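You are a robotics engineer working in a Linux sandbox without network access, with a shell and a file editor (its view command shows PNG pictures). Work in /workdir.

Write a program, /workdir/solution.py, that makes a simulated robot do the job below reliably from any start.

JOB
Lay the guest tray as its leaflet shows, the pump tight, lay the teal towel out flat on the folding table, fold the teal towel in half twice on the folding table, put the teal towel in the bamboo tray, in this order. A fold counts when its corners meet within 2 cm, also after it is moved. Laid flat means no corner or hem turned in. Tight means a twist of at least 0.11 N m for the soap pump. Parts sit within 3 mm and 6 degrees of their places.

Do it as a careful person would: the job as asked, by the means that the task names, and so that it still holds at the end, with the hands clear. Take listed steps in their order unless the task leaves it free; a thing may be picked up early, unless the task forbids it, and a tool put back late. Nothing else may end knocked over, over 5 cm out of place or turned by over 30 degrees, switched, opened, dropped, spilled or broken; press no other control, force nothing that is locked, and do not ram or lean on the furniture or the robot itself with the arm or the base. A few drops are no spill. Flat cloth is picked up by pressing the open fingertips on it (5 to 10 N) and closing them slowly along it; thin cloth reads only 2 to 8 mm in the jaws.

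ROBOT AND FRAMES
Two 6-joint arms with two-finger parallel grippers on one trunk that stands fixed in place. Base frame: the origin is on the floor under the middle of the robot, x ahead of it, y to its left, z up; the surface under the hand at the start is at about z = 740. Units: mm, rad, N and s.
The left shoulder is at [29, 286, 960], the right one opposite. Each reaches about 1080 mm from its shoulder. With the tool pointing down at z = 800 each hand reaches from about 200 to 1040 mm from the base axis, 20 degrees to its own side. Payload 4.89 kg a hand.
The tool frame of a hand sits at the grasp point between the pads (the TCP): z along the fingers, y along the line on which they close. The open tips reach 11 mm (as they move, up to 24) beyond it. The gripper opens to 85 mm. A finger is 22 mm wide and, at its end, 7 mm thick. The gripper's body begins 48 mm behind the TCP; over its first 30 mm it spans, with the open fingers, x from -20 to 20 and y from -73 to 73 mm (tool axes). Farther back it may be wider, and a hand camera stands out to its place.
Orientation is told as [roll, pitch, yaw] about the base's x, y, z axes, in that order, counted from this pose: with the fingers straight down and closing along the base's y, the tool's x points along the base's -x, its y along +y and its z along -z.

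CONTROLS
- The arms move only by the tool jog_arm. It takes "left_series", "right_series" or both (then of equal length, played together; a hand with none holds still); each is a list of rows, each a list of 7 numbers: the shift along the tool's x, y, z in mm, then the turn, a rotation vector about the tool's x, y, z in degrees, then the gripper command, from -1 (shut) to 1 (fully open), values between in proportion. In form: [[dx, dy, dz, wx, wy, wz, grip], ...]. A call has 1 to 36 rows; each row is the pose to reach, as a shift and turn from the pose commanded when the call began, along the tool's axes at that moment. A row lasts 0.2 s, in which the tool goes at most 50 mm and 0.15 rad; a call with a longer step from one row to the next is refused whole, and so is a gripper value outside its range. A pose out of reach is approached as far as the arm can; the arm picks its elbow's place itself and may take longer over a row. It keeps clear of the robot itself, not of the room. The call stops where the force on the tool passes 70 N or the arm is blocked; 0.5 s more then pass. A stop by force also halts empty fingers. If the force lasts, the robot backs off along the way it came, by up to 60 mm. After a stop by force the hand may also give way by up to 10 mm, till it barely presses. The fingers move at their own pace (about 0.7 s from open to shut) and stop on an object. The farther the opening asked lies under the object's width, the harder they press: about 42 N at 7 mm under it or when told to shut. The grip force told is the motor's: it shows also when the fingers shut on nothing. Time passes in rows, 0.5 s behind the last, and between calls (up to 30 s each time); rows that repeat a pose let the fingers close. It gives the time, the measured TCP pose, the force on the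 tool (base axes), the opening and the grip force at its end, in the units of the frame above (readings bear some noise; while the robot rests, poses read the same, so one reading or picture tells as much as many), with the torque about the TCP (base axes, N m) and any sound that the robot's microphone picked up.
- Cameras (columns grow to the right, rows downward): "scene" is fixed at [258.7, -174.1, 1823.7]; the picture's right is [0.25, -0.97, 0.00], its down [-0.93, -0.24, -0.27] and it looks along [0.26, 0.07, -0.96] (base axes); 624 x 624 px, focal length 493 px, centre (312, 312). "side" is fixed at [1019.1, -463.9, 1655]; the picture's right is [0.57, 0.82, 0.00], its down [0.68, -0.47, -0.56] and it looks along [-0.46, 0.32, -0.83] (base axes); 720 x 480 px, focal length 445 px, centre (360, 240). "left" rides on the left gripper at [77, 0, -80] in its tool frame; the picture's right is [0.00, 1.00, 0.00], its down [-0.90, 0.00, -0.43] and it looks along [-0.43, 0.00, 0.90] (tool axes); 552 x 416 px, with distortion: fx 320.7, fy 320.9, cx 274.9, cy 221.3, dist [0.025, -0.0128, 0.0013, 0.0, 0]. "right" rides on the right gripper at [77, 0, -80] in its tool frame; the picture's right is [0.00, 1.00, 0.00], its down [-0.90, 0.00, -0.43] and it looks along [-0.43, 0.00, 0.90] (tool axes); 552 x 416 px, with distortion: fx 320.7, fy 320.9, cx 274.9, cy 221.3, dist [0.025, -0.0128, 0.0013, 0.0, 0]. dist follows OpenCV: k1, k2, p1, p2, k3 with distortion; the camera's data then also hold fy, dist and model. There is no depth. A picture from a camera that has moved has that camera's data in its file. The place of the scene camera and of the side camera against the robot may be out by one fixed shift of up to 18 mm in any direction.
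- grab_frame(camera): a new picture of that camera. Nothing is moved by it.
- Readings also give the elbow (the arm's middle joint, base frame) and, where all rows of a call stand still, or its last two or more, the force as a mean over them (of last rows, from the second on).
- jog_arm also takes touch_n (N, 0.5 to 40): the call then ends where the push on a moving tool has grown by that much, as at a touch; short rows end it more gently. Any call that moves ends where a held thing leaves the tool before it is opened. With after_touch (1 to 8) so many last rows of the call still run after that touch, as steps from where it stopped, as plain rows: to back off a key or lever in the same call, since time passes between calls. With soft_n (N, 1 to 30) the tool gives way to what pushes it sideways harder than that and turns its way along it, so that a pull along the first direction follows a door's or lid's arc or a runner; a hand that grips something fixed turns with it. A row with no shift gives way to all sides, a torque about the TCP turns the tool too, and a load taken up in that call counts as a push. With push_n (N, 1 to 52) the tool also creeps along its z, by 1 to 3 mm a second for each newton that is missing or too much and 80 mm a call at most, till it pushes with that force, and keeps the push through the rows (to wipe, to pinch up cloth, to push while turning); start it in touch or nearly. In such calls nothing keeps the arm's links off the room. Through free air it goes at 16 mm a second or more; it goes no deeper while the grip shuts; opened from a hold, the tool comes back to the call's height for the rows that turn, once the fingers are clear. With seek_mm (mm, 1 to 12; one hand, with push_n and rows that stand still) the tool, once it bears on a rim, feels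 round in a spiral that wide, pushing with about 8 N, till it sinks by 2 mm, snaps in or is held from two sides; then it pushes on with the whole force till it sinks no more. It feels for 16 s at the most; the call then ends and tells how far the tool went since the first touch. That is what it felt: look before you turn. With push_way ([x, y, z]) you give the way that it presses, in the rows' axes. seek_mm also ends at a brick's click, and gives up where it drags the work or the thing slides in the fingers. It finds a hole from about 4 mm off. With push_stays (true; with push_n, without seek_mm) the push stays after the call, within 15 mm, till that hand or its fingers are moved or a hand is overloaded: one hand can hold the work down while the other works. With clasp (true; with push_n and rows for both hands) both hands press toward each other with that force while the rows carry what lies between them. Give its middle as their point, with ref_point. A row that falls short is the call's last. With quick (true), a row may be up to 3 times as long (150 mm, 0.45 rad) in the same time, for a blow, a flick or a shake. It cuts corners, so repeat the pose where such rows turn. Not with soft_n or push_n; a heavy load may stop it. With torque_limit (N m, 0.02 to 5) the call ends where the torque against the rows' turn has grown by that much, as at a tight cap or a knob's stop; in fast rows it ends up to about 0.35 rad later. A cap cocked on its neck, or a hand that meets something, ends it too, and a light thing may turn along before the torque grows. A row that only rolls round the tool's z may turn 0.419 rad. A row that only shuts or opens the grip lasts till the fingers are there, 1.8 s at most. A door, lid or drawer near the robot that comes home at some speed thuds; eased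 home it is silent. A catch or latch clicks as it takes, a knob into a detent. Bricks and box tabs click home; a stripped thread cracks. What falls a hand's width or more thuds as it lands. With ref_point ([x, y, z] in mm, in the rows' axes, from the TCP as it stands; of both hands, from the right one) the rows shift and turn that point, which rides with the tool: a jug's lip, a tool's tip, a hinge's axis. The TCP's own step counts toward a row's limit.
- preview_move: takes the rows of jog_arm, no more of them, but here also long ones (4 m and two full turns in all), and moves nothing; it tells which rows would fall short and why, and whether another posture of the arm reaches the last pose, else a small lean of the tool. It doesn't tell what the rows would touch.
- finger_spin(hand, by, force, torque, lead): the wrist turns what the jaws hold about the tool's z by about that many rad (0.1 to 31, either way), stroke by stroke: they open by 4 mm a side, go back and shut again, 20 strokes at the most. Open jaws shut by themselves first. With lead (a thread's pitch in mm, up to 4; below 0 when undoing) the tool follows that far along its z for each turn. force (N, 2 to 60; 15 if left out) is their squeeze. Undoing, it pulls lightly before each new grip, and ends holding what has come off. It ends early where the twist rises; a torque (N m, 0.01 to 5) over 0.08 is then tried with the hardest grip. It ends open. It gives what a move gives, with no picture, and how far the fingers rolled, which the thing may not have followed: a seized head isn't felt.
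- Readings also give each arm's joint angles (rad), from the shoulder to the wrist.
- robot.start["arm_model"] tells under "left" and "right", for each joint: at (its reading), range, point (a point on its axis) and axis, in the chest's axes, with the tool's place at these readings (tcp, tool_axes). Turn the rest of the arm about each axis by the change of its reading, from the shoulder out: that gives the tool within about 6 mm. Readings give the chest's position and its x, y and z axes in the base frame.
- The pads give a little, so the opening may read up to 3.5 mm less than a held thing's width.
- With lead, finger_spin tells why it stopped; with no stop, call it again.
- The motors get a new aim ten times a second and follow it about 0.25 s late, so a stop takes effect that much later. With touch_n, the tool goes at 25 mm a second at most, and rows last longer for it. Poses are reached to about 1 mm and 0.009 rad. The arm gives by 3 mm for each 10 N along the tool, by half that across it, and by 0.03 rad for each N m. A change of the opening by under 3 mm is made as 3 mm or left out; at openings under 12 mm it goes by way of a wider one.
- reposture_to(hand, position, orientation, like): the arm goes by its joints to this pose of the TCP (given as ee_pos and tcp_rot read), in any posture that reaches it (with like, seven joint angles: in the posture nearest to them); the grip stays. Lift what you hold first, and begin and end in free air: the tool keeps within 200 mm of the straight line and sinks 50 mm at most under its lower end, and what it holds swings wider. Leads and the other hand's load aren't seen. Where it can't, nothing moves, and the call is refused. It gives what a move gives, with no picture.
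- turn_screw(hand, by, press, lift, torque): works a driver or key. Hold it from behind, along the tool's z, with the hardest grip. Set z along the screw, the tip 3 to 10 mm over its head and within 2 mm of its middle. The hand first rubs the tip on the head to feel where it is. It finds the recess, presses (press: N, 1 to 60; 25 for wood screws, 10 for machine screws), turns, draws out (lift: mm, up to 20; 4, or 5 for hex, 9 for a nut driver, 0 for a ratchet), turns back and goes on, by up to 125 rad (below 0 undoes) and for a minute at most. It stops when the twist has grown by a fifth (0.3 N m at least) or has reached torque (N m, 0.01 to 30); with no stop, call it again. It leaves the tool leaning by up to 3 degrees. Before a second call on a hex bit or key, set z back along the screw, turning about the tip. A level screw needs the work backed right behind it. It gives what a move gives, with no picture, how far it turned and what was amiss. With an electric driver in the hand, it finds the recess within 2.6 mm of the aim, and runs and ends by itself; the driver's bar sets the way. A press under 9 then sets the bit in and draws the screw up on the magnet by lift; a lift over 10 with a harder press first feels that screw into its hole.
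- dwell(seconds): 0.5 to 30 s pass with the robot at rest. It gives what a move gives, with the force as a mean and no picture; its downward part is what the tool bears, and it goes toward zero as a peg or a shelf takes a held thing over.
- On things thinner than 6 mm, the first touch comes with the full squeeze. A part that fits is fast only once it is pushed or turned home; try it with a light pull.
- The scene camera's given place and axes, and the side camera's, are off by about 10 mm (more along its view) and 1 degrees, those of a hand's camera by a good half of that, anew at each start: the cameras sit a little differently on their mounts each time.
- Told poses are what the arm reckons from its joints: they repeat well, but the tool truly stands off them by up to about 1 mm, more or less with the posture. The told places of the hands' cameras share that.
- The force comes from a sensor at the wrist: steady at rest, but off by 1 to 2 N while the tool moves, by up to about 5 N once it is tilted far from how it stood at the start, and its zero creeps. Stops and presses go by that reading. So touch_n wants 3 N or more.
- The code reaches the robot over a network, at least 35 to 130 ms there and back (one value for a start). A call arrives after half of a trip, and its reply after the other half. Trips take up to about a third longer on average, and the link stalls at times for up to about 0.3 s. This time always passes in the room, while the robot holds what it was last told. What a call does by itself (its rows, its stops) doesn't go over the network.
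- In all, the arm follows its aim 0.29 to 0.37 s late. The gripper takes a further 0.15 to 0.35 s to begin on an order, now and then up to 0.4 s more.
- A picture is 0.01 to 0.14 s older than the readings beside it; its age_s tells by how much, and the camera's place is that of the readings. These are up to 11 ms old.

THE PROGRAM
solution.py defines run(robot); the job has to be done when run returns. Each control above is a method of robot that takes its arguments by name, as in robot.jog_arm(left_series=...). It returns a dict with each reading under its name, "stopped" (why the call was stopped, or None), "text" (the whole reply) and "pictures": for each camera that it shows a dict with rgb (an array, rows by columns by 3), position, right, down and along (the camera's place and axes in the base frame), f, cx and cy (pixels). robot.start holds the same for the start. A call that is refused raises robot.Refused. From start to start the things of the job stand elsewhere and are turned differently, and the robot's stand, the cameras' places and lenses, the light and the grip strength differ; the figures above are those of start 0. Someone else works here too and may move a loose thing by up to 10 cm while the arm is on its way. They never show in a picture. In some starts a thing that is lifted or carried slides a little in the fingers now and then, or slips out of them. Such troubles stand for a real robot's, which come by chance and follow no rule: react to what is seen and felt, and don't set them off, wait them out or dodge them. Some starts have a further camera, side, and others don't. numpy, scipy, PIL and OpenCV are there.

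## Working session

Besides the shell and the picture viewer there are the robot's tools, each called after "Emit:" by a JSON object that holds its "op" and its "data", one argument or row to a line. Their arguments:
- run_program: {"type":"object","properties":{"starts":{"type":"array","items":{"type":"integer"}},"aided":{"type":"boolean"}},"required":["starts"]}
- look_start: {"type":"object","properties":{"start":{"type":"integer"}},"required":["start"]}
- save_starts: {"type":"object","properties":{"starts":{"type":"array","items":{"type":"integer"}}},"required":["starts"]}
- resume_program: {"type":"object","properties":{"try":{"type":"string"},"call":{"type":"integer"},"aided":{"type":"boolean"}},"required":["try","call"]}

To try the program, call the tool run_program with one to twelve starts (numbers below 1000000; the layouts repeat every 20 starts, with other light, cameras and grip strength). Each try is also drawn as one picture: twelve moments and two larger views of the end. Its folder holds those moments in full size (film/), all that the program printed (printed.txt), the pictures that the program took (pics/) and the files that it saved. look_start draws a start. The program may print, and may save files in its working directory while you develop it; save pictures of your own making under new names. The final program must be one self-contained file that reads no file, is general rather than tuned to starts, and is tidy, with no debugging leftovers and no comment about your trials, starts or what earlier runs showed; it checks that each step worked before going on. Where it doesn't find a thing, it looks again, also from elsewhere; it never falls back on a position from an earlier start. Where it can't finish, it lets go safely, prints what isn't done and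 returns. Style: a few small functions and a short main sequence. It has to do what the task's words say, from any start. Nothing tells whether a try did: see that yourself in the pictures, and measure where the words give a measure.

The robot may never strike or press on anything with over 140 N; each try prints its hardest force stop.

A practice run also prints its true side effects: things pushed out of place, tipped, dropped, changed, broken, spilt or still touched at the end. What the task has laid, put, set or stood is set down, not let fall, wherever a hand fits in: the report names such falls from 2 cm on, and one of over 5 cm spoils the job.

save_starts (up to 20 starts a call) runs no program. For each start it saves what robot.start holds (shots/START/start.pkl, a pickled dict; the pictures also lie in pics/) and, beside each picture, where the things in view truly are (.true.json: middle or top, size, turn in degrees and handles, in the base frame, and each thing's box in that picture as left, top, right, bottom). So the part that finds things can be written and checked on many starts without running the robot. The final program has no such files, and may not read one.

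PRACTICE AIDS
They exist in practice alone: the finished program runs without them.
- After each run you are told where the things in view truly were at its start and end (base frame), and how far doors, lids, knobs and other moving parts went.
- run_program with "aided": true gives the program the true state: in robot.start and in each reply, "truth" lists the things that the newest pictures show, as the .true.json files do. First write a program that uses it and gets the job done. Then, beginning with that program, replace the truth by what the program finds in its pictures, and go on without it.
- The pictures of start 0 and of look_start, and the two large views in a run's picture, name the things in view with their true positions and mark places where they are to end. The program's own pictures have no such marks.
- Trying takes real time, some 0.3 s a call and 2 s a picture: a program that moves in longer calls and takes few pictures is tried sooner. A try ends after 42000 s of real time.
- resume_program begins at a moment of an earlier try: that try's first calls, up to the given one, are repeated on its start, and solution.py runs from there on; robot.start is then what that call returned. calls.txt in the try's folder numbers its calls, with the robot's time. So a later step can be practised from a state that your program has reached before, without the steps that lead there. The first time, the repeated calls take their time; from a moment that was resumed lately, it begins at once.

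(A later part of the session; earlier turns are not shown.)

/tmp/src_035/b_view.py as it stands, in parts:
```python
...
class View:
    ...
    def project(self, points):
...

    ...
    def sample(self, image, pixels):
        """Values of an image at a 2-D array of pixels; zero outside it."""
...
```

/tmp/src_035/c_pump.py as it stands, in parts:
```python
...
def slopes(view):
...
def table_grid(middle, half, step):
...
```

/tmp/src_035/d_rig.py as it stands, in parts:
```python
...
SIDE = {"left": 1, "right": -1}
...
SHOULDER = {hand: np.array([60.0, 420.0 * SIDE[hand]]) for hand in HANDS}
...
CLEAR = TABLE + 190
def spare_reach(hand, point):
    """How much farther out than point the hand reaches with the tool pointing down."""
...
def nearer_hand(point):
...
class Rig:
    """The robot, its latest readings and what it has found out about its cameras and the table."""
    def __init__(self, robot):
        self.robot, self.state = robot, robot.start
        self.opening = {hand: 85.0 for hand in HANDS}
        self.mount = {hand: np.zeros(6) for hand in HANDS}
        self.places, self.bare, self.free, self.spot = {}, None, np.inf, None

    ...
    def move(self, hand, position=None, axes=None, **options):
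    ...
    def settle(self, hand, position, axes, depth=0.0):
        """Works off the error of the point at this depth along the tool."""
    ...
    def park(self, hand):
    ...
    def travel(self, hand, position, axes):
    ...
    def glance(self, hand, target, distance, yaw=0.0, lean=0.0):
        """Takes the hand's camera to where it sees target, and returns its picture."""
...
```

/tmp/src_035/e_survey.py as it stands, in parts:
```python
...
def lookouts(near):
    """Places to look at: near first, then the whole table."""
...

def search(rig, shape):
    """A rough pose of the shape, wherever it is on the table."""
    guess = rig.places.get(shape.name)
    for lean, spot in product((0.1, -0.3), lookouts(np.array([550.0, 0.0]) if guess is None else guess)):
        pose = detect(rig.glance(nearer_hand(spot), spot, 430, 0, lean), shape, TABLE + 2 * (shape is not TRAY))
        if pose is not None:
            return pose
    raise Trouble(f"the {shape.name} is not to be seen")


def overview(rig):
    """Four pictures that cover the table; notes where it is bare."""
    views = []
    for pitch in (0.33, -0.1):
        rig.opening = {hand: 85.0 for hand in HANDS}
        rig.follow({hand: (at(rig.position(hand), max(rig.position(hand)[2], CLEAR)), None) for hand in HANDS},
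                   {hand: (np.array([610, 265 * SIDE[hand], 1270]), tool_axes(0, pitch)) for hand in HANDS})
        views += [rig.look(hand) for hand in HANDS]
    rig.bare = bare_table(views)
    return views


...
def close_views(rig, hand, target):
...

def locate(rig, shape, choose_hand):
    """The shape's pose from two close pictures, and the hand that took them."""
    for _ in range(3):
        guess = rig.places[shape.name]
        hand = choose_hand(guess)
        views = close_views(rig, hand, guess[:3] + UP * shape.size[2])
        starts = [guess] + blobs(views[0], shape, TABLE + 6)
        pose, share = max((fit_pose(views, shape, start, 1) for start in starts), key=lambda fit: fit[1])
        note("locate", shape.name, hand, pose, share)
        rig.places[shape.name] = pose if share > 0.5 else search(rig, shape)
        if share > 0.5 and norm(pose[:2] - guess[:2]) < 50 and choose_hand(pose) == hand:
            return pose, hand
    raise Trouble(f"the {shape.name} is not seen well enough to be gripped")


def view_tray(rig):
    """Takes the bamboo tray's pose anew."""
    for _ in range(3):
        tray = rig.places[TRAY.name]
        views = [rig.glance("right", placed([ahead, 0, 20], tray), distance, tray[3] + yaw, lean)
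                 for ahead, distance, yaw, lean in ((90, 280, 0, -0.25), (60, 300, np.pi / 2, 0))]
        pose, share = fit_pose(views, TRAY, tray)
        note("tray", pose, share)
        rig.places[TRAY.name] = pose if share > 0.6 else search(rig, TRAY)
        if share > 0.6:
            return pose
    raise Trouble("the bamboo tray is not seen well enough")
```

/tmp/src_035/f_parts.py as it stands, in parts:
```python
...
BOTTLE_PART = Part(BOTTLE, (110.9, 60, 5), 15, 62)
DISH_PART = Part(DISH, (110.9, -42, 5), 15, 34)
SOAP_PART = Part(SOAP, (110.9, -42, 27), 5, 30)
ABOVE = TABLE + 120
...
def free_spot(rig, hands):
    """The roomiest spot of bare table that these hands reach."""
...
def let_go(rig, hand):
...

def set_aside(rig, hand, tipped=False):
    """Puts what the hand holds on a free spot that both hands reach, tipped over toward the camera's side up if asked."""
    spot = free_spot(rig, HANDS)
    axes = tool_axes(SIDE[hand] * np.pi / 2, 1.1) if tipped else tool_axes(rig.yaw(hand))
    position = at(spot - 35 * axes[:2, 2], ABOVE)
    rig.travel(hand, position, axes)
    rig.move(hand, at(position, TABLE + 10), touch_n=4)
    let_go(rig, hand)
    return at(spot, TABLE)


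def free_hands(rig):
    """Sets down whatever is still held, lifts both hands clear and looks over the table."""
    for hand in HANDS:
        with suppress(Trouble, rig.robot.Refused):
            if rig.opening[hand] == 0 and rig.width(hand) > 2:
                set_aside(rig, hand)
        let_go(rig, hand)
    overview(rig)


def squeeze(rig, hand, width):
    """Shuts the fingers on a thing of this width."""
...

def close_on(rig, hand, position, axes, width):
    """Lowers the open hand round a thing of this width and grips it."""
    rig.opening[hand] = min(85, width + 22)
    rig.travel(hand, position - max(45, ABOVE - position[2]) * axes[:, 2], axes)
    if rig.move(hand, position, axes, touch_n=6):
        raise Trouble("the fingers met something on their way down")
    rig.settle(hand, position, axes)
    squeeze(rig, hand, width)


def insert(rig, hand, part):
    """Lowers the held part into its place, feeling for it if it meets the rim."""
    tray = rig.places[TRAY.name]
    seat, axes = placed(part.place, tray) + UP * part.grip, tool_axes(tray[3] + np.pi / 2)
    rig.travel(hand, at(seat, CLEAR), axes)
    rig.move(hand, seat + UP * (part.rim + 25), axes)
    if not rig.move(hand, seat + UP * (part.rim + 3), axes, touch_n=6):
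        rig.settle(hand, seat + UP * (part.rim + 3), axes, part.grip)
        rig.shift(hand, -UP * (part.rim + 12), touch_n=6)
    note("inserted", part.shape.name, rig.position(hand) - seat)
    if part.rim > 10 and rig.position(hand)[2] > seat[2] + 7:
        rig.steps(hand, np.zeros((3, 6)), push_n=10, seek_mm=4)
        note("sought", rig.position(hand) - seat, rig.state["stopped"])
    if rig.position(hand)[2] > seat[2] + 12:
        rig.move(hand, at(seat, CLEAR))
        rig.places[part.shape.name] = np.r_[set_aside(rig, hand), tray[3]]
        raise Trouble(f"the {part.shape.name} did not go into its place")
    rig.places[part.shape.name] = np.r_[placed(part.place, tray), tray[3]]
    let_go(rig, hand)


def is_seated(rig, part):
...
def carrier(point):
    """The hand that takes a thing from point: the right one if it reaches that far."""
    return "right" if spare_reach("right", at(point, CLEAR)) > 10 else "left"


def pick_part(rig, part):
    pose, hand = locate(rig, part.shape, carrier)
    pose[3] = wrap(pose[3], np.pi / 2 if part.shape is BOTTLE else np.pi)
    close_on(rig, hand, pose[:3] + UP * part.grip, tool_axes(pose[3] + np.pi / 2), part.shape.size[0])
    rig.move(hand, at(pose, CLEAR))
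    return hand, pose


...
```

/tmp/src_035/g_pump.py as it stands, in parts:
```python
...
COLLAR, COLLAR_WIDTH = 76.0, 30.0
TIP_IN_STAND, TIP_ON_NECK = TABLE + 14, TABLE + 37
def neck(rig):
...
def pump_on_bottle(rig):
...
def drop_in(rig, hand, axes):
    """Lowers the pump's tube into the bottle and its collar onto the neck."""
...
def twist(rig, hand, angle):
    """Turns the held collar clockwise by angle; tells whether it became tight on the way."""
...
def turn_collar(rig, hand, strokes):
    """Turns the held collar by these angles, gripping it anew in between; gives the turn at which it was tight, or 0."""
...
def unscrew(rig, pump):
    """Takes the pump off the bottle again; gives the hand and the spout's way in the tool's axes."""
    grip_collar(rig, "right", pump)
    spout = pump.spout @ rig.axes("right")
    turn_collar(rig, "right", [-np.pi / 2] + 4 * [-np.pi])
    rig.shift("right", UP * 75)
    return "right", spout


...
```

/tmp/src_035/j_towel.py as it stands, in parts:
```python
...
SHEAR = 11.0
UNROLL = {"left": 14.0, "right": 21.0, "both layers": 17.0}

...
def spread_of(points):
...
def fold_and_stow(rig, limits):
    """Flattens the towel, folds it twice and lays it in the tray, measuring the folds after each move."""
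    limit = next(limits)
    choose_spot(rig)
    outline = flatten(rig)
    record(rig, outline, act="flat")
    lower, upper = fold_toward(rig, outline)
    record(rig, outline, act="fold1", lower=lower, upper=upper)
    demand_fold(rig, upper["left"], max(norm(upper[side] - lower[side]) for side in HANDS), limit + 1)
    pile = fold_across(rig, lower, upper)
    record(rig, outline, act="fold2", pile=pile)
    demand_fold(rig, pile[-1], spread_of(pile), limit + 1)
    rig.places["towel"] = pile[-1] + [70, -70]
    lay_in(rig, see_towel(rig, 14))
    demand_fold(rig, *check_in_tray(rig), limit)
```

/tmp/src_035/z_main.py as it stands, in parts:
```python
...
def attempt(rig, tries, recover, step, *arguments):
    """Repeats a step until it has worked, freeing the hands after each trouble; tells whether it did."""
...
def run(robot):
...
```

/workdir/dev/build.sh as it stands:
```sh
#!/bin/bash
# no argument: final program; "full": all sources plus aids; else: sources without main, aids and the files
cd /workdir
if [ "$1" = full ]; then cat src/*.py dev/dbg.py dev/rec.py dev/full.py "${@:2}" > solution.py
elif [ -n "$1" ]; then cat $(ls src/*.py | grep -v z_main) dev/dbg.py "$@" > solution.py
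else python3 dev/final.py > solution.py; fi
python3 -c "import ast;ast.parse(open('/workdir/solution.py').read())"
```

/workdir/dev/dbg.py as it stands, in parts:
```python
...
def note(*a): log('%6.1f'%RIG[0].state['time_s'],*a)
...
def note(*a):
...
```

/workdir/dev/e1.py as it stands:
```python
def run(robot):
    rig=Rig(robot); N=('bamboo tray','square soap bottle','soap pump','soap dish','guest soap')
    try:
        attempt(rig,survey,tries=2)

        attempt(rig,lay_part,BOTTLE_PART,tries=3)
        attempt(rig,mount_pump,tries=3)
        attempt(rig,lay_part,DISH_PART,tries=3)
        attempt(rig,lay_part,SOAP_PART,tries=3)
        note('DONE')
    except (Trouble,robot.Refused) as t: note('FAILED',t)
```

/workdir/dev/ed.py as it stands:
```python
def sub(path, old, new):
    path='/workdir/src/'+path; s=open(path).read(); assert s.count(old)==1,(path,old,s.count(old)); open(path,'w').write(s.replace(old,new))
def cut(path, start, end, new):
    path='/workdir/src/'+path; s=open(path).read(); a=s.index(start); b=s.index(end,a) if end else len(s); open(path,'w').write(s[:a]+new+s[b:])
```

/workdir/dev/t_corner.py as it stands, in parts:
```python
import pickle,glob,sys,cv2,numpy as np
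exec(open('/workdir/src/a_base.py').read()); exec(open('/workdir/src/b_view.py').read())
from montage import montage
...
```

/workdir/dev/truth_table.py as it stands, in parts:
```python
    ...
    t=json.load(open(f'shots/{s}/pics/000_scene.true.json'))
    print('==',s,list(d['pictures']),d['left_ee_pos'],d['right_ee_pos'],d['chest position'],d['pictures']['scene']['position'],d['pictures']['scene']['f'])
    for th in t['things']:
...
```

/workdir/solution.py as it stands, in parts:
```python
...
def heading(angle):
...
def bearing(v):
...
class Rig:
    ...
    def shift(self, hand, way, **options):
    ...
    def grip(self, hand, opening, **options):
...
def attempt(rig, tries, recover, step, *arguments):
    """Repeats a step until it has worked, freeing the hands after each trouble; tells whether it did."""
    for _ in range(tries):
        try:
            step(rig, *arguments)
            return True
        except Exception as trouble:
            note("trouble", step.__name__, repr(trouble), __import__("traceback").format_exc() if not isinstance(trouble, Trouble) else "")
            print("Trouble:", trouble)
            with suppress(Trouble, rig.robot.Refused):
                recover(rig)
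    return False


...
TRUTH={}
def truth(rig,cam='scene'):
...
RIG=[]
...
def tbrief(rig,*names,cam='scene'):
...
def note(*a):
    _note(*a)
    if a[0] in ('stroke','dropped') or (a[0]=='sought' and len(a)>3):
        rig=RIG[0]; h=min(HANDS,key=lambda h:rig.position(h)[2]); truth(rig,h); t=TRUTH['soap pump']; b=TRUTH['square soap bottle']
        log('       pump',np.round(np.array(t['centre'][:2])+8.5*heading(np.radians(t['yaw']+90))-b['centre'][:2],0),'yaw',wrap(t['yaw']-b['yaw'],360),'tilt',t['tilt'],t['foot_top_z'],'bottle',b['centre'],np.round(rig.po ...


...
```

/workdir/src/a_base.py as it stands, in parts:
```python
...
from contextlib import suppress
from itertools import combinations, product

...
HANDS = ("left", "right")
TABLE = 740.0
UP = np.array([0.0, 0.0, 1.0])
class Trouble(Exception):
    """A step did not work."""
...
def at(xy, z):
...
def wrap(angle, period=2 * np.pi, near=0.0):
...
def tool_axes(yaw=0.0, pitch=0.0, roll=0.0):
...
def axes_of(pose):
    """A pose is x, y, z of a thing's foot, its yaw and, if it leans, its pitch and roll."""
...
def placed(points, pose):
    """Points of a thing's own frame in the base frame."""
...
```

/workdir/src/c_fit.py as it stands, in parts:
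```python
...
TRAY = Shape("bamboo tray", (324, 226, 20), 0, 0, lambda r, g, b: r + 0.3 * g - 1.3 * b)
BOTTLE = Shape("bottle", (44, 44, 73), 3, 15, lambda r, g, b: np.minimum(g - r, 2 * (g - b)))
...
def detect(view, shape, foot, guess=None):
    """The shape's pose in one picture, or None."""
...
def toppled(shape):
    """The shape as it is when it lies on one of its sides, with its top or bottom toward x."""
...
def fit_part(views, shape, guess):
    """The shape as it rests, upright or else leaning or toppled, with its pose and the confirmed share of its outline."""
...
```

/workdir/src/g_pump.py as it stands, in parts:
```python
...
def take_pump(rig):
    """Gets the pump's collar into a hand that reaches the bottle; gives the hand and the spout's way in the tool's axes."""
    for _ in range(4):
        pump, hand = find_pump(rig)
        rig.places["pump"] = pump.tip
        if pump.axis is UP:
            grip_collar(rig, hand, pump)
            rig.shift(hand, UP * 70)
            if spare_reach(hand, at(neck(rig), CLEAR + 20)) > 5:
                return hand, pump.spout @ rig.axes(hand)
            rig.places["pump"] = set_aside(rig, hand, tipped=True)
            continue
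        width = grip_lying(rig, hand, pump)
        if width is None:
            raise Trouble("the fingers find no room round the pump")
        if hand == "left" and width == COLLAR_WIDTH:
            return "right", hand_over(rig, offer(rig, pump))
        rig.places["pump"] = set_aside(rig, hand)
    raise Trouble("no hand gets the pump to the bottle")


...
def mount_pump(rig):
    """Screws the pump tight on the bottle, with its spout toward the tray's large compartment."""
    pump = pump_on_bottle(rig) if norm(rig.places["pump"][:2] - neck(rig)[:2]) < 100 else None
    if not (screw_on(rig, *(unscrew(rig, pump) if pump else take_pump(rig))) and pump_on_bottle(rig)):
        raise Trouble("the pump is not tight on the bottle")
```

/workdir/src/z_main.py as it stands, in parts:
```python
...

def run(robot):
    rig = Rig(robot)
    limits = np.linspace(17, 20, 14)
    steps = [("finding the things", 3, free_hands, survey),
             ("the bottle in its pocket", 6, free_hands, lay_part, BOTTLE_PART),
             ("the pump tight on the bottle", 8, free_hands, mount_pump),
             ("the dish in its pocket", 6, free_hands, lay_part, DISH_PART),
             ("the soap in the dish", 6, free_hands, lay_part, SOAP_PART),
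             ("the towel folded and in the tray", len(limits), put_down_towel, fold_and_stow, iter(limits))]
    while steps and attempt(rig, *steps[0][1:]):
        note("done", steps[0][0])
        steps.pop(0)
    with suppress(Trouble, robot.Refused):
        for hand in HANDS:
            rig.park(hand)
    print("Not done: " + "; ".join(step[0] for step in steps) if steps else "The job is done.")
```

```bash
cd /workdir/dev && cat > /tmp/p2.py <<'E'
from ed import *
cut('e_survey.py','def search(','def overview(','''def search(rig, shape, *others):
    """A rough pose of the shape, or of one of its other looks, wherever it is on the table."""
    guess = rig.places.get(shape.name)
    for lean, spot in product((0.1, -0.3), lookouts(np.array([550.0, 0.0]) if guess is None else guess)):
        view = rig.glance(nearer_hand(spot), spot, 430, 0, lean)
        for look in (shape, *others):
            pose = detect(view, look, TABLE + 2 * (shape is not TRAY))
            if pose is not None:
                return pose
    raise Trouble(f"the {shape.name} is not to be seen")


''')
cut('e_survey.py','def locate(','def view_tray(','''def locate(rig, shape, choose_hand):
    """The hand that is to take a part, and the part's shape and pose as it rests, from two close pictures."""
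    for _ in range(4):
        guess = rig.places[shape.name]
        hand = choose_hand(guess)
        look, pose, share = fit_part(close_views(rig, hand, guess[:3] + UP * shape.size[2]), shape, guess)
        note("locate", shape.name, hand, look.size, pose, share)
        rig.places[shape.name] = pose[:4] if share > 0.5 else search(rig, shape, *toppled(shape))
        if share > 0.5 and norm(pose[:2] - guess[:2]) < 50 and choose_hand(pose) == hand:
            return hand, look, pose
    raise Trouble(f"the {shape.name} is not seen well enough to be gripped")


def top_heading(rig, hand, shape, pose):
    """Where the top of a toppled part points: of its two ends, that is the one with more to be seen on it."""
    face = np.insert(table_grid((0, 0), 36, 2), 0, 50, axis=2) * shape.size / 100 + UP * shape.size[2] / 2

    def detail(side):
        view = rig.glance(hand, pose[:3], 280, pose[3] + side * np.pi, -0.5)
        value = norm(view.sample(slopes(view), view.project(placed(face * [2 * side - 1, 1, 1], pose))), axis=2).mean()
        note("detail", side, 100 * value)
        return value

    return pose[3] + np.pi * (detail(0) > detail(1))


''')
cut('f_parts.py','def set_aside(','def free_hands(','''def set_aside(rig, hand, tipped=False):
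    """Puts what the hand holds on a free spot that both hands reach, tipped over toward the camera's side up if asked."""
    spot = free_spot(rig, HANDS)
    axes = tool_axes(SIDE[hand] * np.pi / 2, 1.1) if tipped else tool_axes(rig.yaw(hand))
    position = at(spot - 35 * axes[:2, 2], ABOVE)
    rig.travel(hand, position, axes)
    rig.places[rig.load] = np.r_[spot, TABLE, rig.places[rig.load][3:]]
    rig.move(hand, at(position, TABLE + 10), touch_n=4)
    let_go(rig, hand)


''')
cut('f_parts.py','def close_on(','def insert(','''def close_on(rig, hand, position, axes, width, slack=0.0):
    """Lowers the open hand round a thing of this width, to within slack of position, and grips it."""
    rig.opening[hand] = min(85, width + 22)
    rig.travel(hand, position - max(45, ABOVE - position[2]) * axes[:, 2], axes)
    if rig.move(hand, position, axes, touch_n=6):
        short = (position - rig.position(hand)) @ axes[:, 2] + 3
        if short > slack + 3:
            raise Trouble("the fingers met something on their way down")
        position = position - short * axes[:, 2]
    rig.settle(hand, position, axes)
    squeeze(rig, hand, width)


''')
sub('f_parts.py','''        rig.places[part.shape.name] = np.r_[set_aside(rig, hand), tray[3]]
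''','''        rig.places[part.shape.name][3] = tray[3]
        set_aside(rig, hand)
''')
cut('f_parts.py','def pick_part(',None,'''def lift_part(rig, part, choose_hand=carrier, crosswise=False):
    """Lifts the part; gives the hand if it can set the part in as it holds it, or else stands the part on a free spot."""
    hand, shape, pose = locate(rig, part.shape, choose_hand)
    lying = shape is not part.shape
    if lying:
        height, width, axes = max(shape.size[2] - 14, 30), shape.size[1], tool_axes(top_heading(rig, hand, shape, pose) + np.pi, -0.2)
    else:
        yaw = wrap(pose[3], np.pi / 2 if shape is BOTTLE else np.pi) + np.pi / 2 * (not crosswise)
        height, width, axes = part.grip, shape.size[crosswise], axes_of(pose) @ tool_axes(yaw - pose[3])
    ready = len(pose) == 4 and not crosswise and spare_reach(hand, at(placed(part.place, rig.places[TRAY.name]), CLEAR)) > 10
    close_on(rig, hand, placed(UP * height, pose), axes, width, 0 if ready else 8)
    rig.move(hand, at(pose, CLEAR))
    return hand if ready else set_aside(rig, hand, tipped=lying)


def lay_part(rig, part, ways):
    """Brings a part to its place in the bamboo tray; ways gives the hand and grip that each try begins with."""
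    rig.load = part.shape.name
    view_tray(rig)
    hand = lift_part(rig, part, *next(ways)) or lift_part(rig, part) or lift_part(rig, part)
    if hand:
        insert(rig, hand, part)
    if not (hand and is_seated(rig, part)):
        raise Trouble(f"the {part.shape.name} does not sit in its place")
''')
sub('f_parts.py','''    return "right" if spare_reach("right", at(point, CLEAR)) > 10 else "left"
''','''    return "right" if spare_reach("right", at(point, CLEAR)) > 10 and norm(point[:2] - SHOULDER["left"]) > 330 else "left"
''')
sub('d_rig.py','''        self.places, self.bare, self.free, self.spot = {}, None, np.inf, None''','''        self.places, self.load, self.bare, self.free, self.spot = {}, None, None, np.inf, None''')
s=open('/workdir/src/g_pump.py').read().replace('rig.places["pump"] = set_aside(','set_aside('); open('/workdir/src/g_pump.py','w').write(s)
sub('g_pump.py','''    pump = pump_on_bottle(rig) if''','''    rig.load = "pump"
    pump = pump_on_bottle(rig) if''')
cut('z_main.py','def run(',None,'''def run(robot):
    rig = Rig(robot)
    ways = list(product((False, True), (carrier, carrier, nearer_hand)))
    limits = np.linspace(16.5, 19.5, 14)
    steps = [("finding the things", 3, free_hands, survey),
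             ("the bottle in its pocket", 8, free_hands, lay_part, BOTTLE_PART, cycle(ways)),
             ("the pump tight on the bottle", 8, free_hands, mount_pump),
             ("the dish in its pocket", 8, free_hands, lay_part, DISH_PART, cycle(ways)),
             ("the soap in the dish", 8, free_hands, lay_part, SOAP_PART, cycle(ways)),
             ("the towel folded and in the tray", len(limits), put_down_towel, fold_and_stow, iter(limits))]
    while steps and attempt(rig, *steps[0][1:]):
        note("done", steps[0][0])
        steps.pop(0)
    with suppress(Trouble, robot.Refused):
        for hand in HANDS:
            rig.park(hand)
    print("Not done: " + "; ".join(step[0] for step in steps) if steps else "The job is done.")
''')
sub('f_parts.py','def lift_part(rig, part, choose_hand=carrier, crosswise=False):','def lift_part(rig, part, crosswise=False, choose_hand=carrier):')
sub('a_base.py','import combinations, product','import combinations, cycle, product')
sub('j_towel.py','for side in HANDS), limit + 1)','for side in HANDS), limit)')
sub('j_towel.py','spread_of(pile), limit + 1)','spread_of(pile), limit + 1)')
sub('j_towel.py','"right": 21.0','"right": 25.0')
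E
PYTHONPATH=. python3 /tmp/p2.py; grep -h "locate" ../runs/0[23]*_start*/log.txt | grep right | awk '{print $5,$6}' | tr -d '[,' | awk '{d=sqrt(($1-60)^2+($2-420)^2); if (d<420) print int(d), $1,$2}' | sort -n | uniq | head -20; grep -h -B2 "does not get" ../runs/035_start66/log.txt | head -8
```

```text
262 309.33 336.89
262 309.42 336.98
262 309.5 336.92
263 309.6 337.0
263 309.65 337.0
263 309.66 336.88
305 361.92 376.65
319 365.65 327.39
327 351.37 269.72
328 352.08 269.36
337 386.7 337.17
341 359.95 256.29
349 408.12 384.28
357 408.35 341.0
360 353.97 210.7
382 439.14 373.06
387 429.44 303.55
387 430.08 304.17
393 406.97 234.51
395 441.82 315.16
 355.6 tray [458.38, -280.63, 740.0, 0.39] 0.93
 362.1 locate soap right [309.33, 336.89, 745.76, 0.0] 1.0
 365.5 trouble lay_part Trouble('the arm does not get there') 
 389.9 tray [458.26, -280.49, 740.0, 0.39] 0.93
 396.6 locate soap right [309.5, 336.92, 745.16, 0.0] 1.0
 399.8 trouble lay_part Trouble('the arm does not get there') 
 425.7 tray [458.27, -280.61, 740.0, 0.39] 0.93
 432.2 locate soap right [309.6, 337.0, 745.2, -0.0] 1.0
```

```bash
cd /workdir/dev && cat > /tmp/p3.py <<'E'
from ed import *
sub('f_parts.py','> 330 else','> 300 else')
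sub('f_parts.py','''    ready = len(pose) == 4 and not crosswise and spare_reach(hand, at(placed(part.place, rig.places[TRAY.name]), CLEAR)) > 10
''','''    too_far = spare_reach(hand, at(placed(part.place, rig.places[TRAY.name]), CLEAR)) < 10
    ready = not (lying or crosswise or too_far or norm(pose[4:]) > 0.05)
''')
sub('g_pump.py','''    turn_collar(rig, "right", [-np.pi / 2] + 4 * [-np.pi])
    rig.shift("right", UP * 75)
''','''    turn_collar(rig, "right", [rig.yaw("right") - 1.7] + 4 * [-np.pi])
    rig.steps("right", np.outer(range(1, 9), [0, 0, -1, 0, 0, -5]))
    rig.shift("right", UP * 70)
''')
E
PYTHONPATH=. python3 /tmp/p3.py
cat > e8.py <<'E'

VIEWS=[]
_fit_part=fit_part
def fit_part(views,shape,guess):
    r=_fit_part(views,shape,guess); rig=RIG[0]; truth(rig,'scene')
    n=NAMES[shape.name]; tbrief(rig,n)
    VIEWS.append(dict(name=shape.name,guess=guess,truth=dict(TRUTH),views=[(v.told,v.mount.copy(),v.focal,v.centre,np.uint8(v.rgb),v.clear) for v in views],t=rig.state['time_s'])); pickle.dump(VIEWS,open('views.pkl','wb'))
    return r
NAMES={'bottle':'square soap bottle','dish':'soap dish','soap':'guest soap'}
def attempt(rig, tries, recover, step, *arguments):
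    for _ in range(tries):
        try:
            step(rig, *arguments); return True
        except Exception as trouble:
            note("trouble", step.__name__, repr(trouble), __import__("traceback").format_exc() if not isinstance(trouble, Trouble) else "")
            with suppress(Trouble, rig.robot.Refused): recover(rig)
    return False
def fumble(rig,part,R):
    rig.load=part.shape.name
    hand, shape, pose = locate(rig, part.shape, nearer_hand)
    if shape is not part.shape: return
    yaw = wrap(pose[3], np.pi / 2 if shape is BOTTLE else np.pi) + np.pi / 2
    close_on(rig, hand, placed(UP * part.grip, pose), tool_axes(yaw), shape.size[0])
    rig.move(hand, at(pose, CLEAR))
    rig.move(hand, at(pose[:2]+R.uniform(-20,20,2), CLEAR), tool_axes(yaw,R.uniform(-.7,.7),R.uniform(-.7,.7)))
    rig.grip(hand,85); rig.move(hand,None,tool_axes()); note('fumbled'); tbrief(rig,NAMES[shape.name]); overview(rig)
MODE=['A']
def screw_on(rig, hand, spout):
    rig.places["pump"] = neck(rig)
    yaw=np.clip(rig.places[TRAY.name][3] + bearing(spout) - 0.17, -1.2, 1.2)
    drop_in(rig, hand, tool_axes(yaw-(MODE[0]=='B')*1.0))
    if MODE[0]=='B': twist(rig,hand,-1.0)
    else: rig.steps(hand,[[*2.5*heading(a),0,0,0,0] for a in np.arange(13)*np.pi/4]+[[0]*6]*2,push_n=3)
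    note('sought',MODE[0],rig.position(hand)[2]-TIP_ON_NECK-COLLAR,0)
    try:
        return turn_collar(rig, hand, [np.pi / 2] + 6 * [np.pi]) > 3.5 * np.pi
    finally:
        let_go(rig, hand)
def run(robot):
    rig=Rig(robot); R=np.random.default_rng(int(abs(robot.start['left_ee_pos'][0]*10+robot.start['pictures']['left']['rgb'].mean()*1000)))
    ways = list(product((False, True), (carrier, carrier, nearer_hand)))
    attempt(rig,3,free_hands,survey)
    for part in (BOTTLE_PART,None,DISH_PART,SOAP_PART):
        if part:
            attempt(rig,1,free_hands,fumble,part,R)
            note('result',part.shape.name,attempt(rig,4,free_hands,lay_part,part,cycle(ways[1:])))
        else:
            for m in R.permutation(['A','B']):
                MODE[0]=m; note('result pump',m,attempt(rig,2,free_hands,mount_pump))
    for hand in HANDS: rig.park(hand)
E
./build.sh dev/e8.py; python3 - <<'E'
import re
s=open('/workdir/solution.py').read()
compile(s,'s','exec')
E
cat lint.py | head -30
```

```text
import ast,builtins,sys,re
src=open('/workdir/solution.py').read(); t=ast.parse(src)
defined=set(dir(builtins))|{n.id for n in ast.walk(t) if isinstance(n,ast.Name) and isinstance(n.ctx,ast.Store)}|{n.name for n in ast.walk(t) if isinstance(n,(ast.FunctionDef,ast.ClassDef))}|{a.arg for a in ast.walk(t) if isinstance(a,ast.arg)}|{(a.asname or a.name) for n in ast.walk(t) if isinstance(n,(ast.Import,ast.ImportFrom)) for a in n.names}|{n.name for n in ast.walk(t) if isinstance(n,ast.ExceptHandler)}
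used={n.id for n in ast.walk(t) if isinstance(n,ast.Name) and isinstance(n.ctx,ast.Load)}|{n.attr for n in ast.walk(t) if isinstance(n,ast.Attribute)}
print('undefined',{n.id for n in ast.walk(t) if isinstance(n,ast.Name) and isinstance(n.ctx,ast.Load)}-defined)
top={n.name for n in ast.walk(t) if isinstance(n,(ast.FunctionDef,ast.ClassDef))}|{x.id for n in t.body if isinstance(n,ast.Assign) for x in ast.walk(n) if isinstance(x,ast.Name) and isinstance(x.ctx,ast.Store)}
print('unused',top-used-{'run','__init__'})
import symtable
G={s.get_name() for s in symtable.symtable(src,'s','exec').get_symbols() if s.is_assigned() or s.is_imported() or s.is_namespace()}|set(dir(builtins))
def walk(tb):
    for s in tb.get_symbols():
        if s.is_global() and s.is_referenced() and s.get_name() not in G: print('missing global',tb.get_name(),s.get_name())
    for c in tb.get_children(): walk(c)
walk(symtable.symtable(src,'s','exec'))
print(len(src.splitlines()),'lines; longest',max(map(len,src.splitlines())))
```

Emit:
{"op": "run_program", "data": {
  "starts": [120,122,123,126,127,128,131,132,135,138,129,136],
  "aided": true
}}

```text
start 120: the program ran to its end; ended at 1642 s after 910 calls; force stops 0; side effects: guest bottle broken; picture: runs/036_start120/film.png
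truly, at the start (base frame, mm): bamboo tray middle [557.0, -456.0, 750.0], turned -100.0 degrees; square soap bottle middle [571.0, 256.0, 788.0], turned -95.0 degrees; soap dish middle [483.0, 228.0, 757.0], turned -95.0 degrees; guest soap middle [406.0, 235.0, 755.0], turned -95.0 degrees; soap pump middle [556.0, 187.0, 801.0], turned -95.0 degrees; teal towel middle [594.0, -110.0, 764.0], its own corners [[611.0, -95.0, 743.0], [705.0, -64.0, 754.0], [593.0, -188.0, 782.0], [456.0, -43.0, 743.0]], 24% lying open; folding table top [740.0, -330.0, 740.0], turned -90.0 degrees; bamboo tray top [511.0, -448.0, 745.0], turned -100.0 degrees; soap things tray middle [488.0, 228.0, 773.0], turned -95.0 degrees; guest tray leaflet middle [886.0, -124.0, 873.0], turned -100.0 degrees
truly, at the end (base frame, mm): bamboo tray middle [556.0, -456.0, 750.0], turned -100.0 degrees; square soap bottle middle [12483.0, -3688.0, -60013.0], turned -40.0 degrees; soap dish middle [658.0, -517.0, 758.0], turned 80.0 degrees; guest soap middle [658.0, -518.0, 778.0], turned -100.0 degrees; soap pump middle [697.0, -249.0, 758.0], turned 40.0 degrees; teal towel middle [590.0, -110.0, 761.0], its own corners [[612.0, -96.0, 743.0], [700.0, -62.0, 754.0], [517.0, -140.0, 766.0], [456.0, -40.0, 743.0]], 25% lying open; folding table top [740.0, -330.0, 740.0], turned -90.0 degrees; bamboo tray top [511.0, -448.0, 745.0], turned -100.0 degrees

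start 122: the program ran to its end; ended at 854 s after 501 calls; force stops 0; side effects: none; picture: runs/036_start122/film.png
truly, at the start (base frame, mm): bamboo tray middle [547.0, -249.0, 750.0], turned -95.0 degrees; square soap bottle middle [566.0, 396.0, 788.0], turned -83.0 degrees; soap dish middle [485.0, 351.0, 757.0], turned -83.0 degrees; guest soap middle [409.0, 342.0, 755.0], turned -83.0 degrees; soap pump middle [566.0, 325.0, 801.0], turned -83.0 degrees; teal towel middle [536.0, 60.0, 761.0], its own corners [[554.0, 64.0, 743.0], [656.0, 66.0, 754.0], [503.0, 94.0, 779.0], [408.0, 151.0, 743.0]], 24% lying open; folding table top [740.0, -230.0, 740.0], turned -90.0 degrees; bamboo tray top [501.0, -245.0, 745.0], turned -95.0 degrees; soap things tray middle [490.0, 351.0, 773.0], turned -83.0 degrees; guest tray leaflet middle [906.0, -19.0, 873.0], turned -87.0 degrees
truly, at the end (base frame, mm): bamboo tray middle [548.0, -250.0, 750.0], turned -95.0 degrees; square soap bottle middle [546.0, 375.0, 766.0], turned -147.0 degrees; soap dish middle [654.0, -303.0, 758.0], turned -95.0 degrees; guest soap middle [653.0, -302.0, 778.0], turned -95.0 degrees; soap pump middle [751.0, -40.0, 758.0], turned -73.0 degrees; teal towel middle [536.0, 60.0, 761.0], its own corners [[554.0, 64.0, 743.0], [656.0, 66.0, 754.0], [503.0, 94.0, 779.0], [408.0, 151.0, 743.0]], 24% lying open; folding table top [740.0, -230.0, 740.0], turned -90.0 degrees; bamboo tray top [502.0, -246.0, 745.0], turned -95.0 degrees

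start 123: the program ran to its end; ended at 996 s after 491 calls; force stops 0; side effects: none; picture: runs/036_start123/film.png
truly, at the start (base frame, mm): bamboo tray middle [552.0, -538.0, 750.0], turned -103.0 degrees; square soap bottle middle [579.0, 249.0, 788.0], turned -88.0 degrees; soap dish middle [495.0, 211.0, 757.0], turned -88.0 degrees; guest soap middle [418.0, 209.0, 755.0], turned -88.0 degrees; soap pump middle [561.0, 100.0, 751.0], turned -106.0 degrees; teal towel middle [532.0, -57.0, 761.0], its own corners [[549.0, -54.0, 743.0], [646.0, -55.0, 751.0], [513.0, -12.0, 774.0], [406.0, 32.0, 743.0]], 25% lying open; folding table top [740.0, -380.0, 740.0], turned -90.0 degrees; bamboo tray top [507.0, -527.0, 745.0], turned -103.0 degrees; soap things tray middle [500.0, 212.0, 773.0], turned -88.0 degrees; guest tray leaflet middle [938.0, -193.0, 873.0], turned -93.0 degrees
truly, at the end (base frame, mm): bamboo tray middle [551.0, -538.0, 750.0], turned -103.0 degrees; square soap bottle middle [673.0, -506.0, 789.0], turned -15.0 degrees; soap dish middle [649.0, -605.0, 758.0], turned -103.0 degrees; guest soap middle [647.0, -605.0, 778.0], turned -105.0 degrees; soap pump middle [671.0, -497.0, 818.0], turned -165.0 degrees; teal towel middle [532.0, -57.0, 761.0], its own corners [[549.0, -54.0, 743.0], [646.0, -55.0, 751.0], [513.0, -12.0, 774.0], [406.0, 32.0, 743.0]], 25% lying open; folding table top [740.0, -380.0, 740.0], turned -90.0 degrees; bamboo tray top [506.0, -528.0, 745.0], turned -103.0 degrees

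start 126: the program ran to its end; ended at 1026 s after 520 calls; force stops 0; side effects: guest bottle was dropped, not set down; guest dish was dropped, not set down; picture: runs/036_start126/film.png
truly, at the start (base frame, mm): bamboo tray middle [458.0, -281.0, 750.0], turned -67.0 degrees; square soap bottle middle [471.0, 373.0, 788.0], turned -90.0 degrees; soap dish middle [386.0, 338.0, 757.0], turned -90.0 degrees; guest soap middle [309.0, 337.0, 755.0], turned -90.0 degrees; soap pump middle [463.0, 303.0, 801.0], turned -90.0 degrees; teal towel middle [455.0, 84.0, 761.0], its own corners [[472.0, 89.0, 743.0], [575.0, 89.0, 754.0], [423.0, 119.0, 780.0], [326.0, 177.0, 743.0]], 24% lying open; folding table top [640.0, -230.0, 740.0], turned -90.0 degrees; bamboo tray top [416.0, -299.0, 745.0], turned -67.0 degrees; soap things tray middle [391.0, 338.0, 773.0], turned -90.0 degrees; guest tray leaflet middle [772.0, -28.0, 873.0], turned -91.0 degrees
truly, at the end (base frame, mm): bamboo tray middle [458.0, -282.0, 750.0], turned -67.0 degrees; square soap bottle middle [536.0, -183.0, 789.0], turned 22.0 degrees; soap dish middle [576.0, -277.0, 758.0], turned -67.0 degrees; guest soap middle [309.0, 338.0, 755.0], turned -90.0 degrees; soap pump middle [528.0, -186.0, 818.0], turned -71.0 degrees; teal towel middle [455.0, 84.0, 761.0], its own corners [[472.0, 89.0, 743.0], [575.0, 89.0, 754.0], [423.0, 119.0, 780.0], [326.0, 177.0, 743.0]], 24% lying open; folding table top [640.0, -230.0, 740.0], turned -90.0 degrees; bamboo tray top [415.0, -300.0, 745.0], turned -67.0 degrees

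start 127: the program ran to its end; ended at 810 s after 440 calls; force stops 0; side effects: guest bottle was dropped, not set down; guest soap was dropped, not set down; guest dish was dropped, not set down; picture: runs/036_start127/film.png
truly, at the start (base frame, mm): bamboo tray middle [614.0, -280.0, 750.0], turned -68.0 degrees; square soap bottle middle [618.0, 335.0, 788.0], turned -89.0 degrees; soap dish middle [534.0, 298.0, 757.0], turned -89.0 degrees; guest soap middle [457.0, 296.0, 755.0], turned -89.0 degrees; soap pump middle [612.0, 265.0, 801.0], turned -89.0 degrees; teal towel middle [600.0, 35.0, 762.0], its own corners [[620.0, 43.0, 743.0], [718.0, 52.0, 752.0], [549.0, 69.0, 784.0], [472.0, 116.0, 743.0]], 23% lying open; folding table top [790.0, -280.0, 740.0], turned -90.0 degrees; bamboo tray top [572.0, -297.0, 745.0], turned -68.0 degrees; soap things tray middle [539.0, 298.0, 773.0], turned -89.0 degrees
truly, at the end (base frame, mm): bamboo tray middle [621.0, -285.0, 750.0], turned -66.0 degrees; square soap bottle middle [698.0, -185.0, 789.0], turned -68.0 degrees; soap dish middle [739.0, -278.0, 758.0], turned -66.0 degrees; guest soap middle [740.0, -278.0, 778.0], turned -65.0 degrees; soap pump middle [706.0, -183.0, 818.0], turned 107.0 degrees; teal towel middle [600.0, 35.0, 762.0], its own corners [[620.0, 43.0, 743.0], [718.0, 52.0, 752.0], [549.0, 69.0, 784.0], [472.0, 116.0, 743.0]], 23% lying open; folding table top [790.0, -280.0, 740.0], turned -90.0 degrees; bamboo tray top [579.0, -304.0, 745.0], turned -66.0 degrees

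start 128: the program ran to its end; ended at 935 s after 506 calls; force stops 0; side effects: guest soap was dropped, not set down; guest bottle was dropped, not set down; guest dish was dropped, not set down; picture: runs/036_start128/film.png
truly, at the start (base frame, mm): bamboo tray middle [500.0, -418.0, 750.0], turned -87.0 degrees; square soap bottle middle [523.0, 293.0, 788.0], turned -90.0 degrees; soap dish middle [439.0, 257.0, 757.0], turned -90.0 degrees; guest soap middle [362.0, 257.0, 755.0], turned -90.0 degrees; soap pump middle [515.0, 223.0, 801.0], turned -90.0 degrees; teal towel middle [530.0, -85.0, 763.0], its own corners [[549.0, -71.0, 743.0], [642.0, -44.0, 753.0], [559.0, -159.0, 787.0], [394.0, -13.0, 743.0]], 23% lying open; folding table top [690.0, -330.0, 740.0], turned -90.0 degrees; bamboo tray top [454.0, -420.0, 745.0], turned -87.0 degrees; soap things tray middle [444.0, 257.0, 773.0], turned -90.0 degrees; guest tray leaflet middle [855.0, -139.0, 873.0], turned -99.0 degrees
truly, at the end (base frame, mm): bamboo tray middle [500.0, -418.0, 750.0], turned -87.0 degrees; square soap bottle middle [607.0, -352.0, 789.0], turned 91.0 degrees; soap dish middle [612.0, -454.0, 758.0], turned -87.0 degrees; guest soap middle [612.0, -454.0, 778.0], turned 92.0 degrees; soap pump middle [599.0, -351.0, 818.0], turned -94.0 degrees; teal towel middle [530.0, -85.0, 763.0], its own corners [[549.0, -71.0, 743.0], [642.0, -44.0, 753.0], [555.0, -159.0, 791.0], [394.0, -13.0, 743.0]], 23% lying open; folding table top [690.0, -330.0, 740.0], turned -90.0 degrees; bamboo tray top [454.0, -420.0, 745.0], turned -87.0 degrees

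start 131: the program ran to its end; ended at 998 s after 488 calls; force stops 0; side effects: guest bottle was dropped, not set down; guest dish was dropped, not set down; guest soap was dropped, not set down; picture: runs/036_start131/film.png
truly, at the start (base frame, mm): bamboo tray middle [501.0, -410.0, 750.0], turned -71.0 degrees; square soap bottle middle [535.0, 210.0, 788.0], turned -96.0 degrees; soap dish middle [447.0, 185.0, 757.0], turned -96.0 degrees; guest soap middle [370.0, 193.0, 755.0], turned -96.0 degrees; soap pump middle [519.0, 142.0, 801.0], turned -96.0 degrees; teal towel middle [495.0, -97.0, 761.0], its own corners [[513.0, -93.0, 743.0], [615.0, -90.0, 754.0], [463.0, -63.0, 778.0], [368.0, -5.0, 743.0]], 24% lying open; folding table top [690.0, -380.0, 740.0], turned -90.0 degrees; bamboo tray top [457.0, -425.0, 745.0], turned -71.0 degrees; soap things tray middle [452.0, 184.0, 773.0], turned -96.0 degrees; guest tray leaflet middle [847.0, -173.0, 873.0], turned -90.0 degrees
truly, at the end (base frame, mm): bamboo tray middle [500.0, -416.0, 750.0], turned -69.0 degrees; square soap bottle middle [582.0, -320.0, 789.0], turned 109.0 degrees; soap dish middle [618.0, -416.0, 758.0], turned -68.0 degrees; guest soap middle [619.0, -416.0, 778.0], turned -69.0 degrees; soap pump middle [576.0, -314.0, 818.0], turned -138.0 degrees; teal towel middle [495.0, -97.0, 761.0], its own corners [[513.0, -93.0, 743.0], [615.0, -90.0, 754.0], [463.0, -63.0, 778.0], [368.0, -5.0, 743.0]], 24% lying open; folding table top [690.0, -380.0, 740.0], turned -90.0 degrees; bamboo tray top [457.0, -432.0, 745.0], turned -69.0 degrees

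start 132: the program ran to its end; ended at 914 s after 559 calls; force stops 0; side effects: none; picture: runs/036_start132/film.png
truly, at the start (base frame, mm): bamboo tray middle [610.0, -301.0, 750.0], turned -66.0 degrees; square soap bottle middle [617.0, 405.0, 788.0], turned -87.0 degrees; soap dish middle [534.0, 365.0, 757.0], turned -87.0 degrees; guest soap middle [457.0, 361.0, 755.0], turned -87.0 degrees; soap pump middle [612.0, 335.0, 801.0], turned -87.0 degrees; teal towel middle [653.0, 56.0, 761.0], its own corners [[669.0, 63.0, 743.0], [767.0, 71.0, 753.0], [628.0, 90.0, 776.0], [525.0, 145.0, 743.0]], 25% lying open; folding table top [790.0, -230.0, 740.0], turned -90.0 degrees; bamboo tray top [568.0, -320.0, 745.0], turned -66.0 degrees; soap things tray middle [539.0, 366.0, 773.0], turned -87.0 degrees
truly, at the end (base frame, mm): bamboo tray middle [610.0, -301.0, 750.0], turned -66.0 degrees; square soap bottle middle [580.0, 397.0, 783.0], turned -85.0 degrees; soap dish middle [532.0, 365.0, 757.0], turned -85.0 degrees; guest soap middle [461.0, 371.0, 755.0], turned -111.0 degrees; soap pump middle [612.0, 335.0, 801.0], turned -87.0 degrees; teal towel middle [653.0, 56.0, 761.0], its own corners [[669.0, 63.0, 743.0], [767.0, 71.0, 753.0], [628.0, 90.0, 776.0], [525.0, 145.0, 743.0]], 25% lying open; folding table top [790.0, -230.0, 740.0], turned -90.0 degrees; bamboo tray top [568.0, -320.0, 745.0], turned -66.0 degrees

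start 135: the program ran to its end; ended at 1066 s after 551 calls; force stops 0; side effects: guest soap was dropped, not set down; guest dish was dropped, not set down; guest bottle was dropped, not set down; picture: runs/036_start135/film.png
truly, at the start (base frame, mm): bamboo tray middle [566.0, -337.0, 750.0], turned -76.0 degrees; square soap bottle middle [570.0, 450.0, 788.0], turned -90.0 degrees; soap dish middle [484.0, 416.0, 757.0], turned -90.0 degrees; guest soap middle [407.0, 416.0, 755.0], turned -90.0 degrees; soap pump middle [561.0, 380.0, 801.0], turned -90.0 degrees; teal towel middle [579.0, 85.0, 761.0], its own corners [[599.0, 90.0, 742.0], [697.0, 114.0, 755.0], [534.0, 109.0, 779.0], [437.0, 151.0, 743.0]], 24% lying open; folding table top [740.0, -180.0, 740.0], turned -90.0 degrees; bamboo tray top [521.0, -348.0, 745.0], turned -76.0 degrees; soap things tray middle [489.0, 416.0, 773.0], turned -90.0 degrees; guest tray leaflet middle [905.0, 4.0, 873.0], turned -82.0 degrees
truly, at the end (base frame, mm): bamboo tray middle [548.0, -339.0, 750.0], turned -77.0 degrees; square soap bottle middle [642.0, -256.0, 789.0], turned 11.0 degrees; soap dish middle [666.0, -355.0, 758.0], turned -77.0 degrees; guest soap middle [666.0, -354.0, 778.0], turned 103.0 degrees; soap pump middle [638.0, -263.0, 818.0], turned -29.0 degrees; teal towel middle [579.0, 85.0, 761.0], its own corners [[599.0, 90.0, 742.0], [697.0, 114.0, 755.0], [534.0, 109.0, 779.0], [437.0, 151.0, 743.0]], 24% lying open; folding table top [740.0, -180.0, 740.0], turned -90.0 degrees; bamboo tray top [503.0, -350.0, 745.0], turned -77.0 degrees; soap things tray middle [490.0, 416.0, 773.0], turned -90.0 degrees

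start 138: the program ran to its end; ended at 1142 s after 618 calls; force stops 0; side effects: none; picture: runs/036_start138/film.png
truly, at the start (base frame, mm): bamboo tray middle [583.0, -227.0, 750.0], turned -83.0 degrees; square soap bottle middle [628.0, 398.0, 788.0], turned -88.0 degrees; soap dish middle [545.0, 360.0, 757.0], turned -88.0 degrees; guest soap middle [468.0, 356.0, 755.0], turned -88.0 degrees; soap pump middle [623.0, 328.0, 801.0], turned -88.0 degrees; teal towel middle [650.0, 4.0, 763.0], its own corners [[670.0, 19.0, 743.0], [761.0, 49.0, 753.0], [674.0, -70.0, 784.0], [513.0, 77.0, 743.0]], 23% lying open; folding table top [790.0, -230.0, 740.0], turned -90.0 degrees; bamboo tray top [537.0, -233.0, 745.0], turned -83.0 degrees; soap things tray middle [550.0, 360.0, 773.0], turned -88.0 degrees
truly, at the end (base frame, mm): bamboo tray middle [583.0, -227.0, 750.0], turned -83.0 degrees; square soap bottle middle [614.0, 373.0, 766.0], turned -164.0 degrees; soap dish middle [699.0, -254.0, 758.0], turned -83.0 degrees; guest soap middle [699.0, -254.0, 778.0], turned -83.0 degrees; soap pump middle [787.0, -59.0, 752.0], turned -133.0 degrees; teal towel middle [648.0, 3.0, 761.0], its own corners [[670.0, 20.0, 743.0], [762.0, 50.0, 750.0], [649.0, -78.0, 758.0], [513.0, 77.0, 743.0]], 25% lying open; folding table top [790.0, -230.0, 740.0], turned -90.0 degrees; bamboo tray top [537.0, -233.0, 745.0], turned -83.0 degrees

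start 129: the program ran to its end; ended at 1139 s after 593 calls; force stops 0; side effects: none; picture: runs/036_start129/film.png
truly, at the start (base frame, mm): bamboo tray middle [488.0, -331.0, 750.0], turned -79.0 degrees; square soap bottle middle [525.0, 402.0, 788.0], turned -93.0 degrees; soap dish middle [439.0, 372.0, 757.0], turned -93.0 degrees; guest soap middle [362.0, 375.0, 755.0], turned -93.0 degrees; soap pump middle [496.0, 294.0, 771.0], turned -126.0 degrees; teal towel middle [495.0, 67.0, 762.0], its own corners [[514.0, 72.0, 743.0], [614.0, 75.0, 754.0], [448.0, 101.0, 784.0], [375.0, 160.0, 743.0]], 23% lying open; folding table top [690.0, -230.0, 740.0], turned -90.0 degrees; bamboo tray top [443.0, -339.0, 745.0], turned -79.0 degrees; soap things tray middle [444.0, 371.0, 773.0], turned -93.0 degrees; guest tray leaflet middle [846.0, -35.0, 873.0], turned -86.0 degrees
truly, at the end (base frame, mm): bamboo tray middle [490.0, -334.0, 750.0], turned -78.0 degrees; square soap bottle middle [586.0, -253.0, 789.0], turned 10.0 degrees; soap dish middle [608.0, -353.0, 758.0], turned -78.0 degrees; guest soap middle [346.0, 376.0, 763.0], turned -72.0 degrees; soap pump middle [578.0, -254.0, 818.0], turned -79.0 degrees; teal towel middle [495.0, 67.0, 762.0], its own corners [[514.0, 72.0, 743.0], [614.0, 75.0, 754.0], [448.0, 101.0, 784.0], [375.0, 160.0, 743.0]], 23% lying open; folding table top [690.0, -230.0, 740.0], turned -90.0 degrees; bamboo tray top [445.0, -344.0, 745.0], turned -78.0 degrees

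start 136: the program ran to its end; ended at 930 s after 499 calls; force stops 0; side effects: none; picture: runs/036_start136/film.png
truly, at the start (base frame, mm): bamboo tray middle [517.0, -446.0, 750.0], turned -74.0 degrees; square soap bottle middle [520.0, 291.0, 788.0], turned -93.0 degrees; soap dish middle [434.0, 260.0, 757.0], turned -93.0 degrees; guest soap middle [357.0, 263.0, 755.0], turned -93.0 degrees; soap pump middle [367.0, 316.0, 770.0], turned -70.0 degrees; teal towel middle [491.0, 14.0, 761.0], its own corners [[510.0, 18.0, 742.0], [611.0, 30.0, 755.0], [455.0, 44.0, 780.0], [359.0, 92.0, 743.0]], 24% lying open; folding table top [690.0, -280.0, 740.0], turned -90.0 degrees; bamboo tray top [473.0, -459.0, 745.0], turned -74.0 degrees; guest tray leaflet middle [871.0, -71.0, 873.0], turned -89.0 degrees; soap things tray middle [439.0, 260.0, 773.0], turned -93.0 degrees
truly, at the end (base frame, mm): bamboo tray middle [518.0, -446.0, 750.0], turned -74.0 degrees; square soap bottle middle [608.0, -357.0, 789.0], turned 104.0 degrees; soap dish middle [636.0, -456.0, 758.0], turned -74.0 degrees; guest soap middle [636.0, -457.0, 778.0], turned -74.0 degrees; soap pump middle [605.0, -349.0, 818.0], turned -162.0 degrees; teal towel middle [491.0, 14.0, 761.0], its own corners [[510.0, 18.0, 742.0], [611.0, 30.0, 755.0], [455.0, 44.0, 780.0], [359.0, 92.0, 743.0]], 24% lying open; folding table top [690.0, -280.0, 740.0], turned -90.0 degrees; bamboo tray top [474.0, -459.0, 745.0], turned -74.0 degrees
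```

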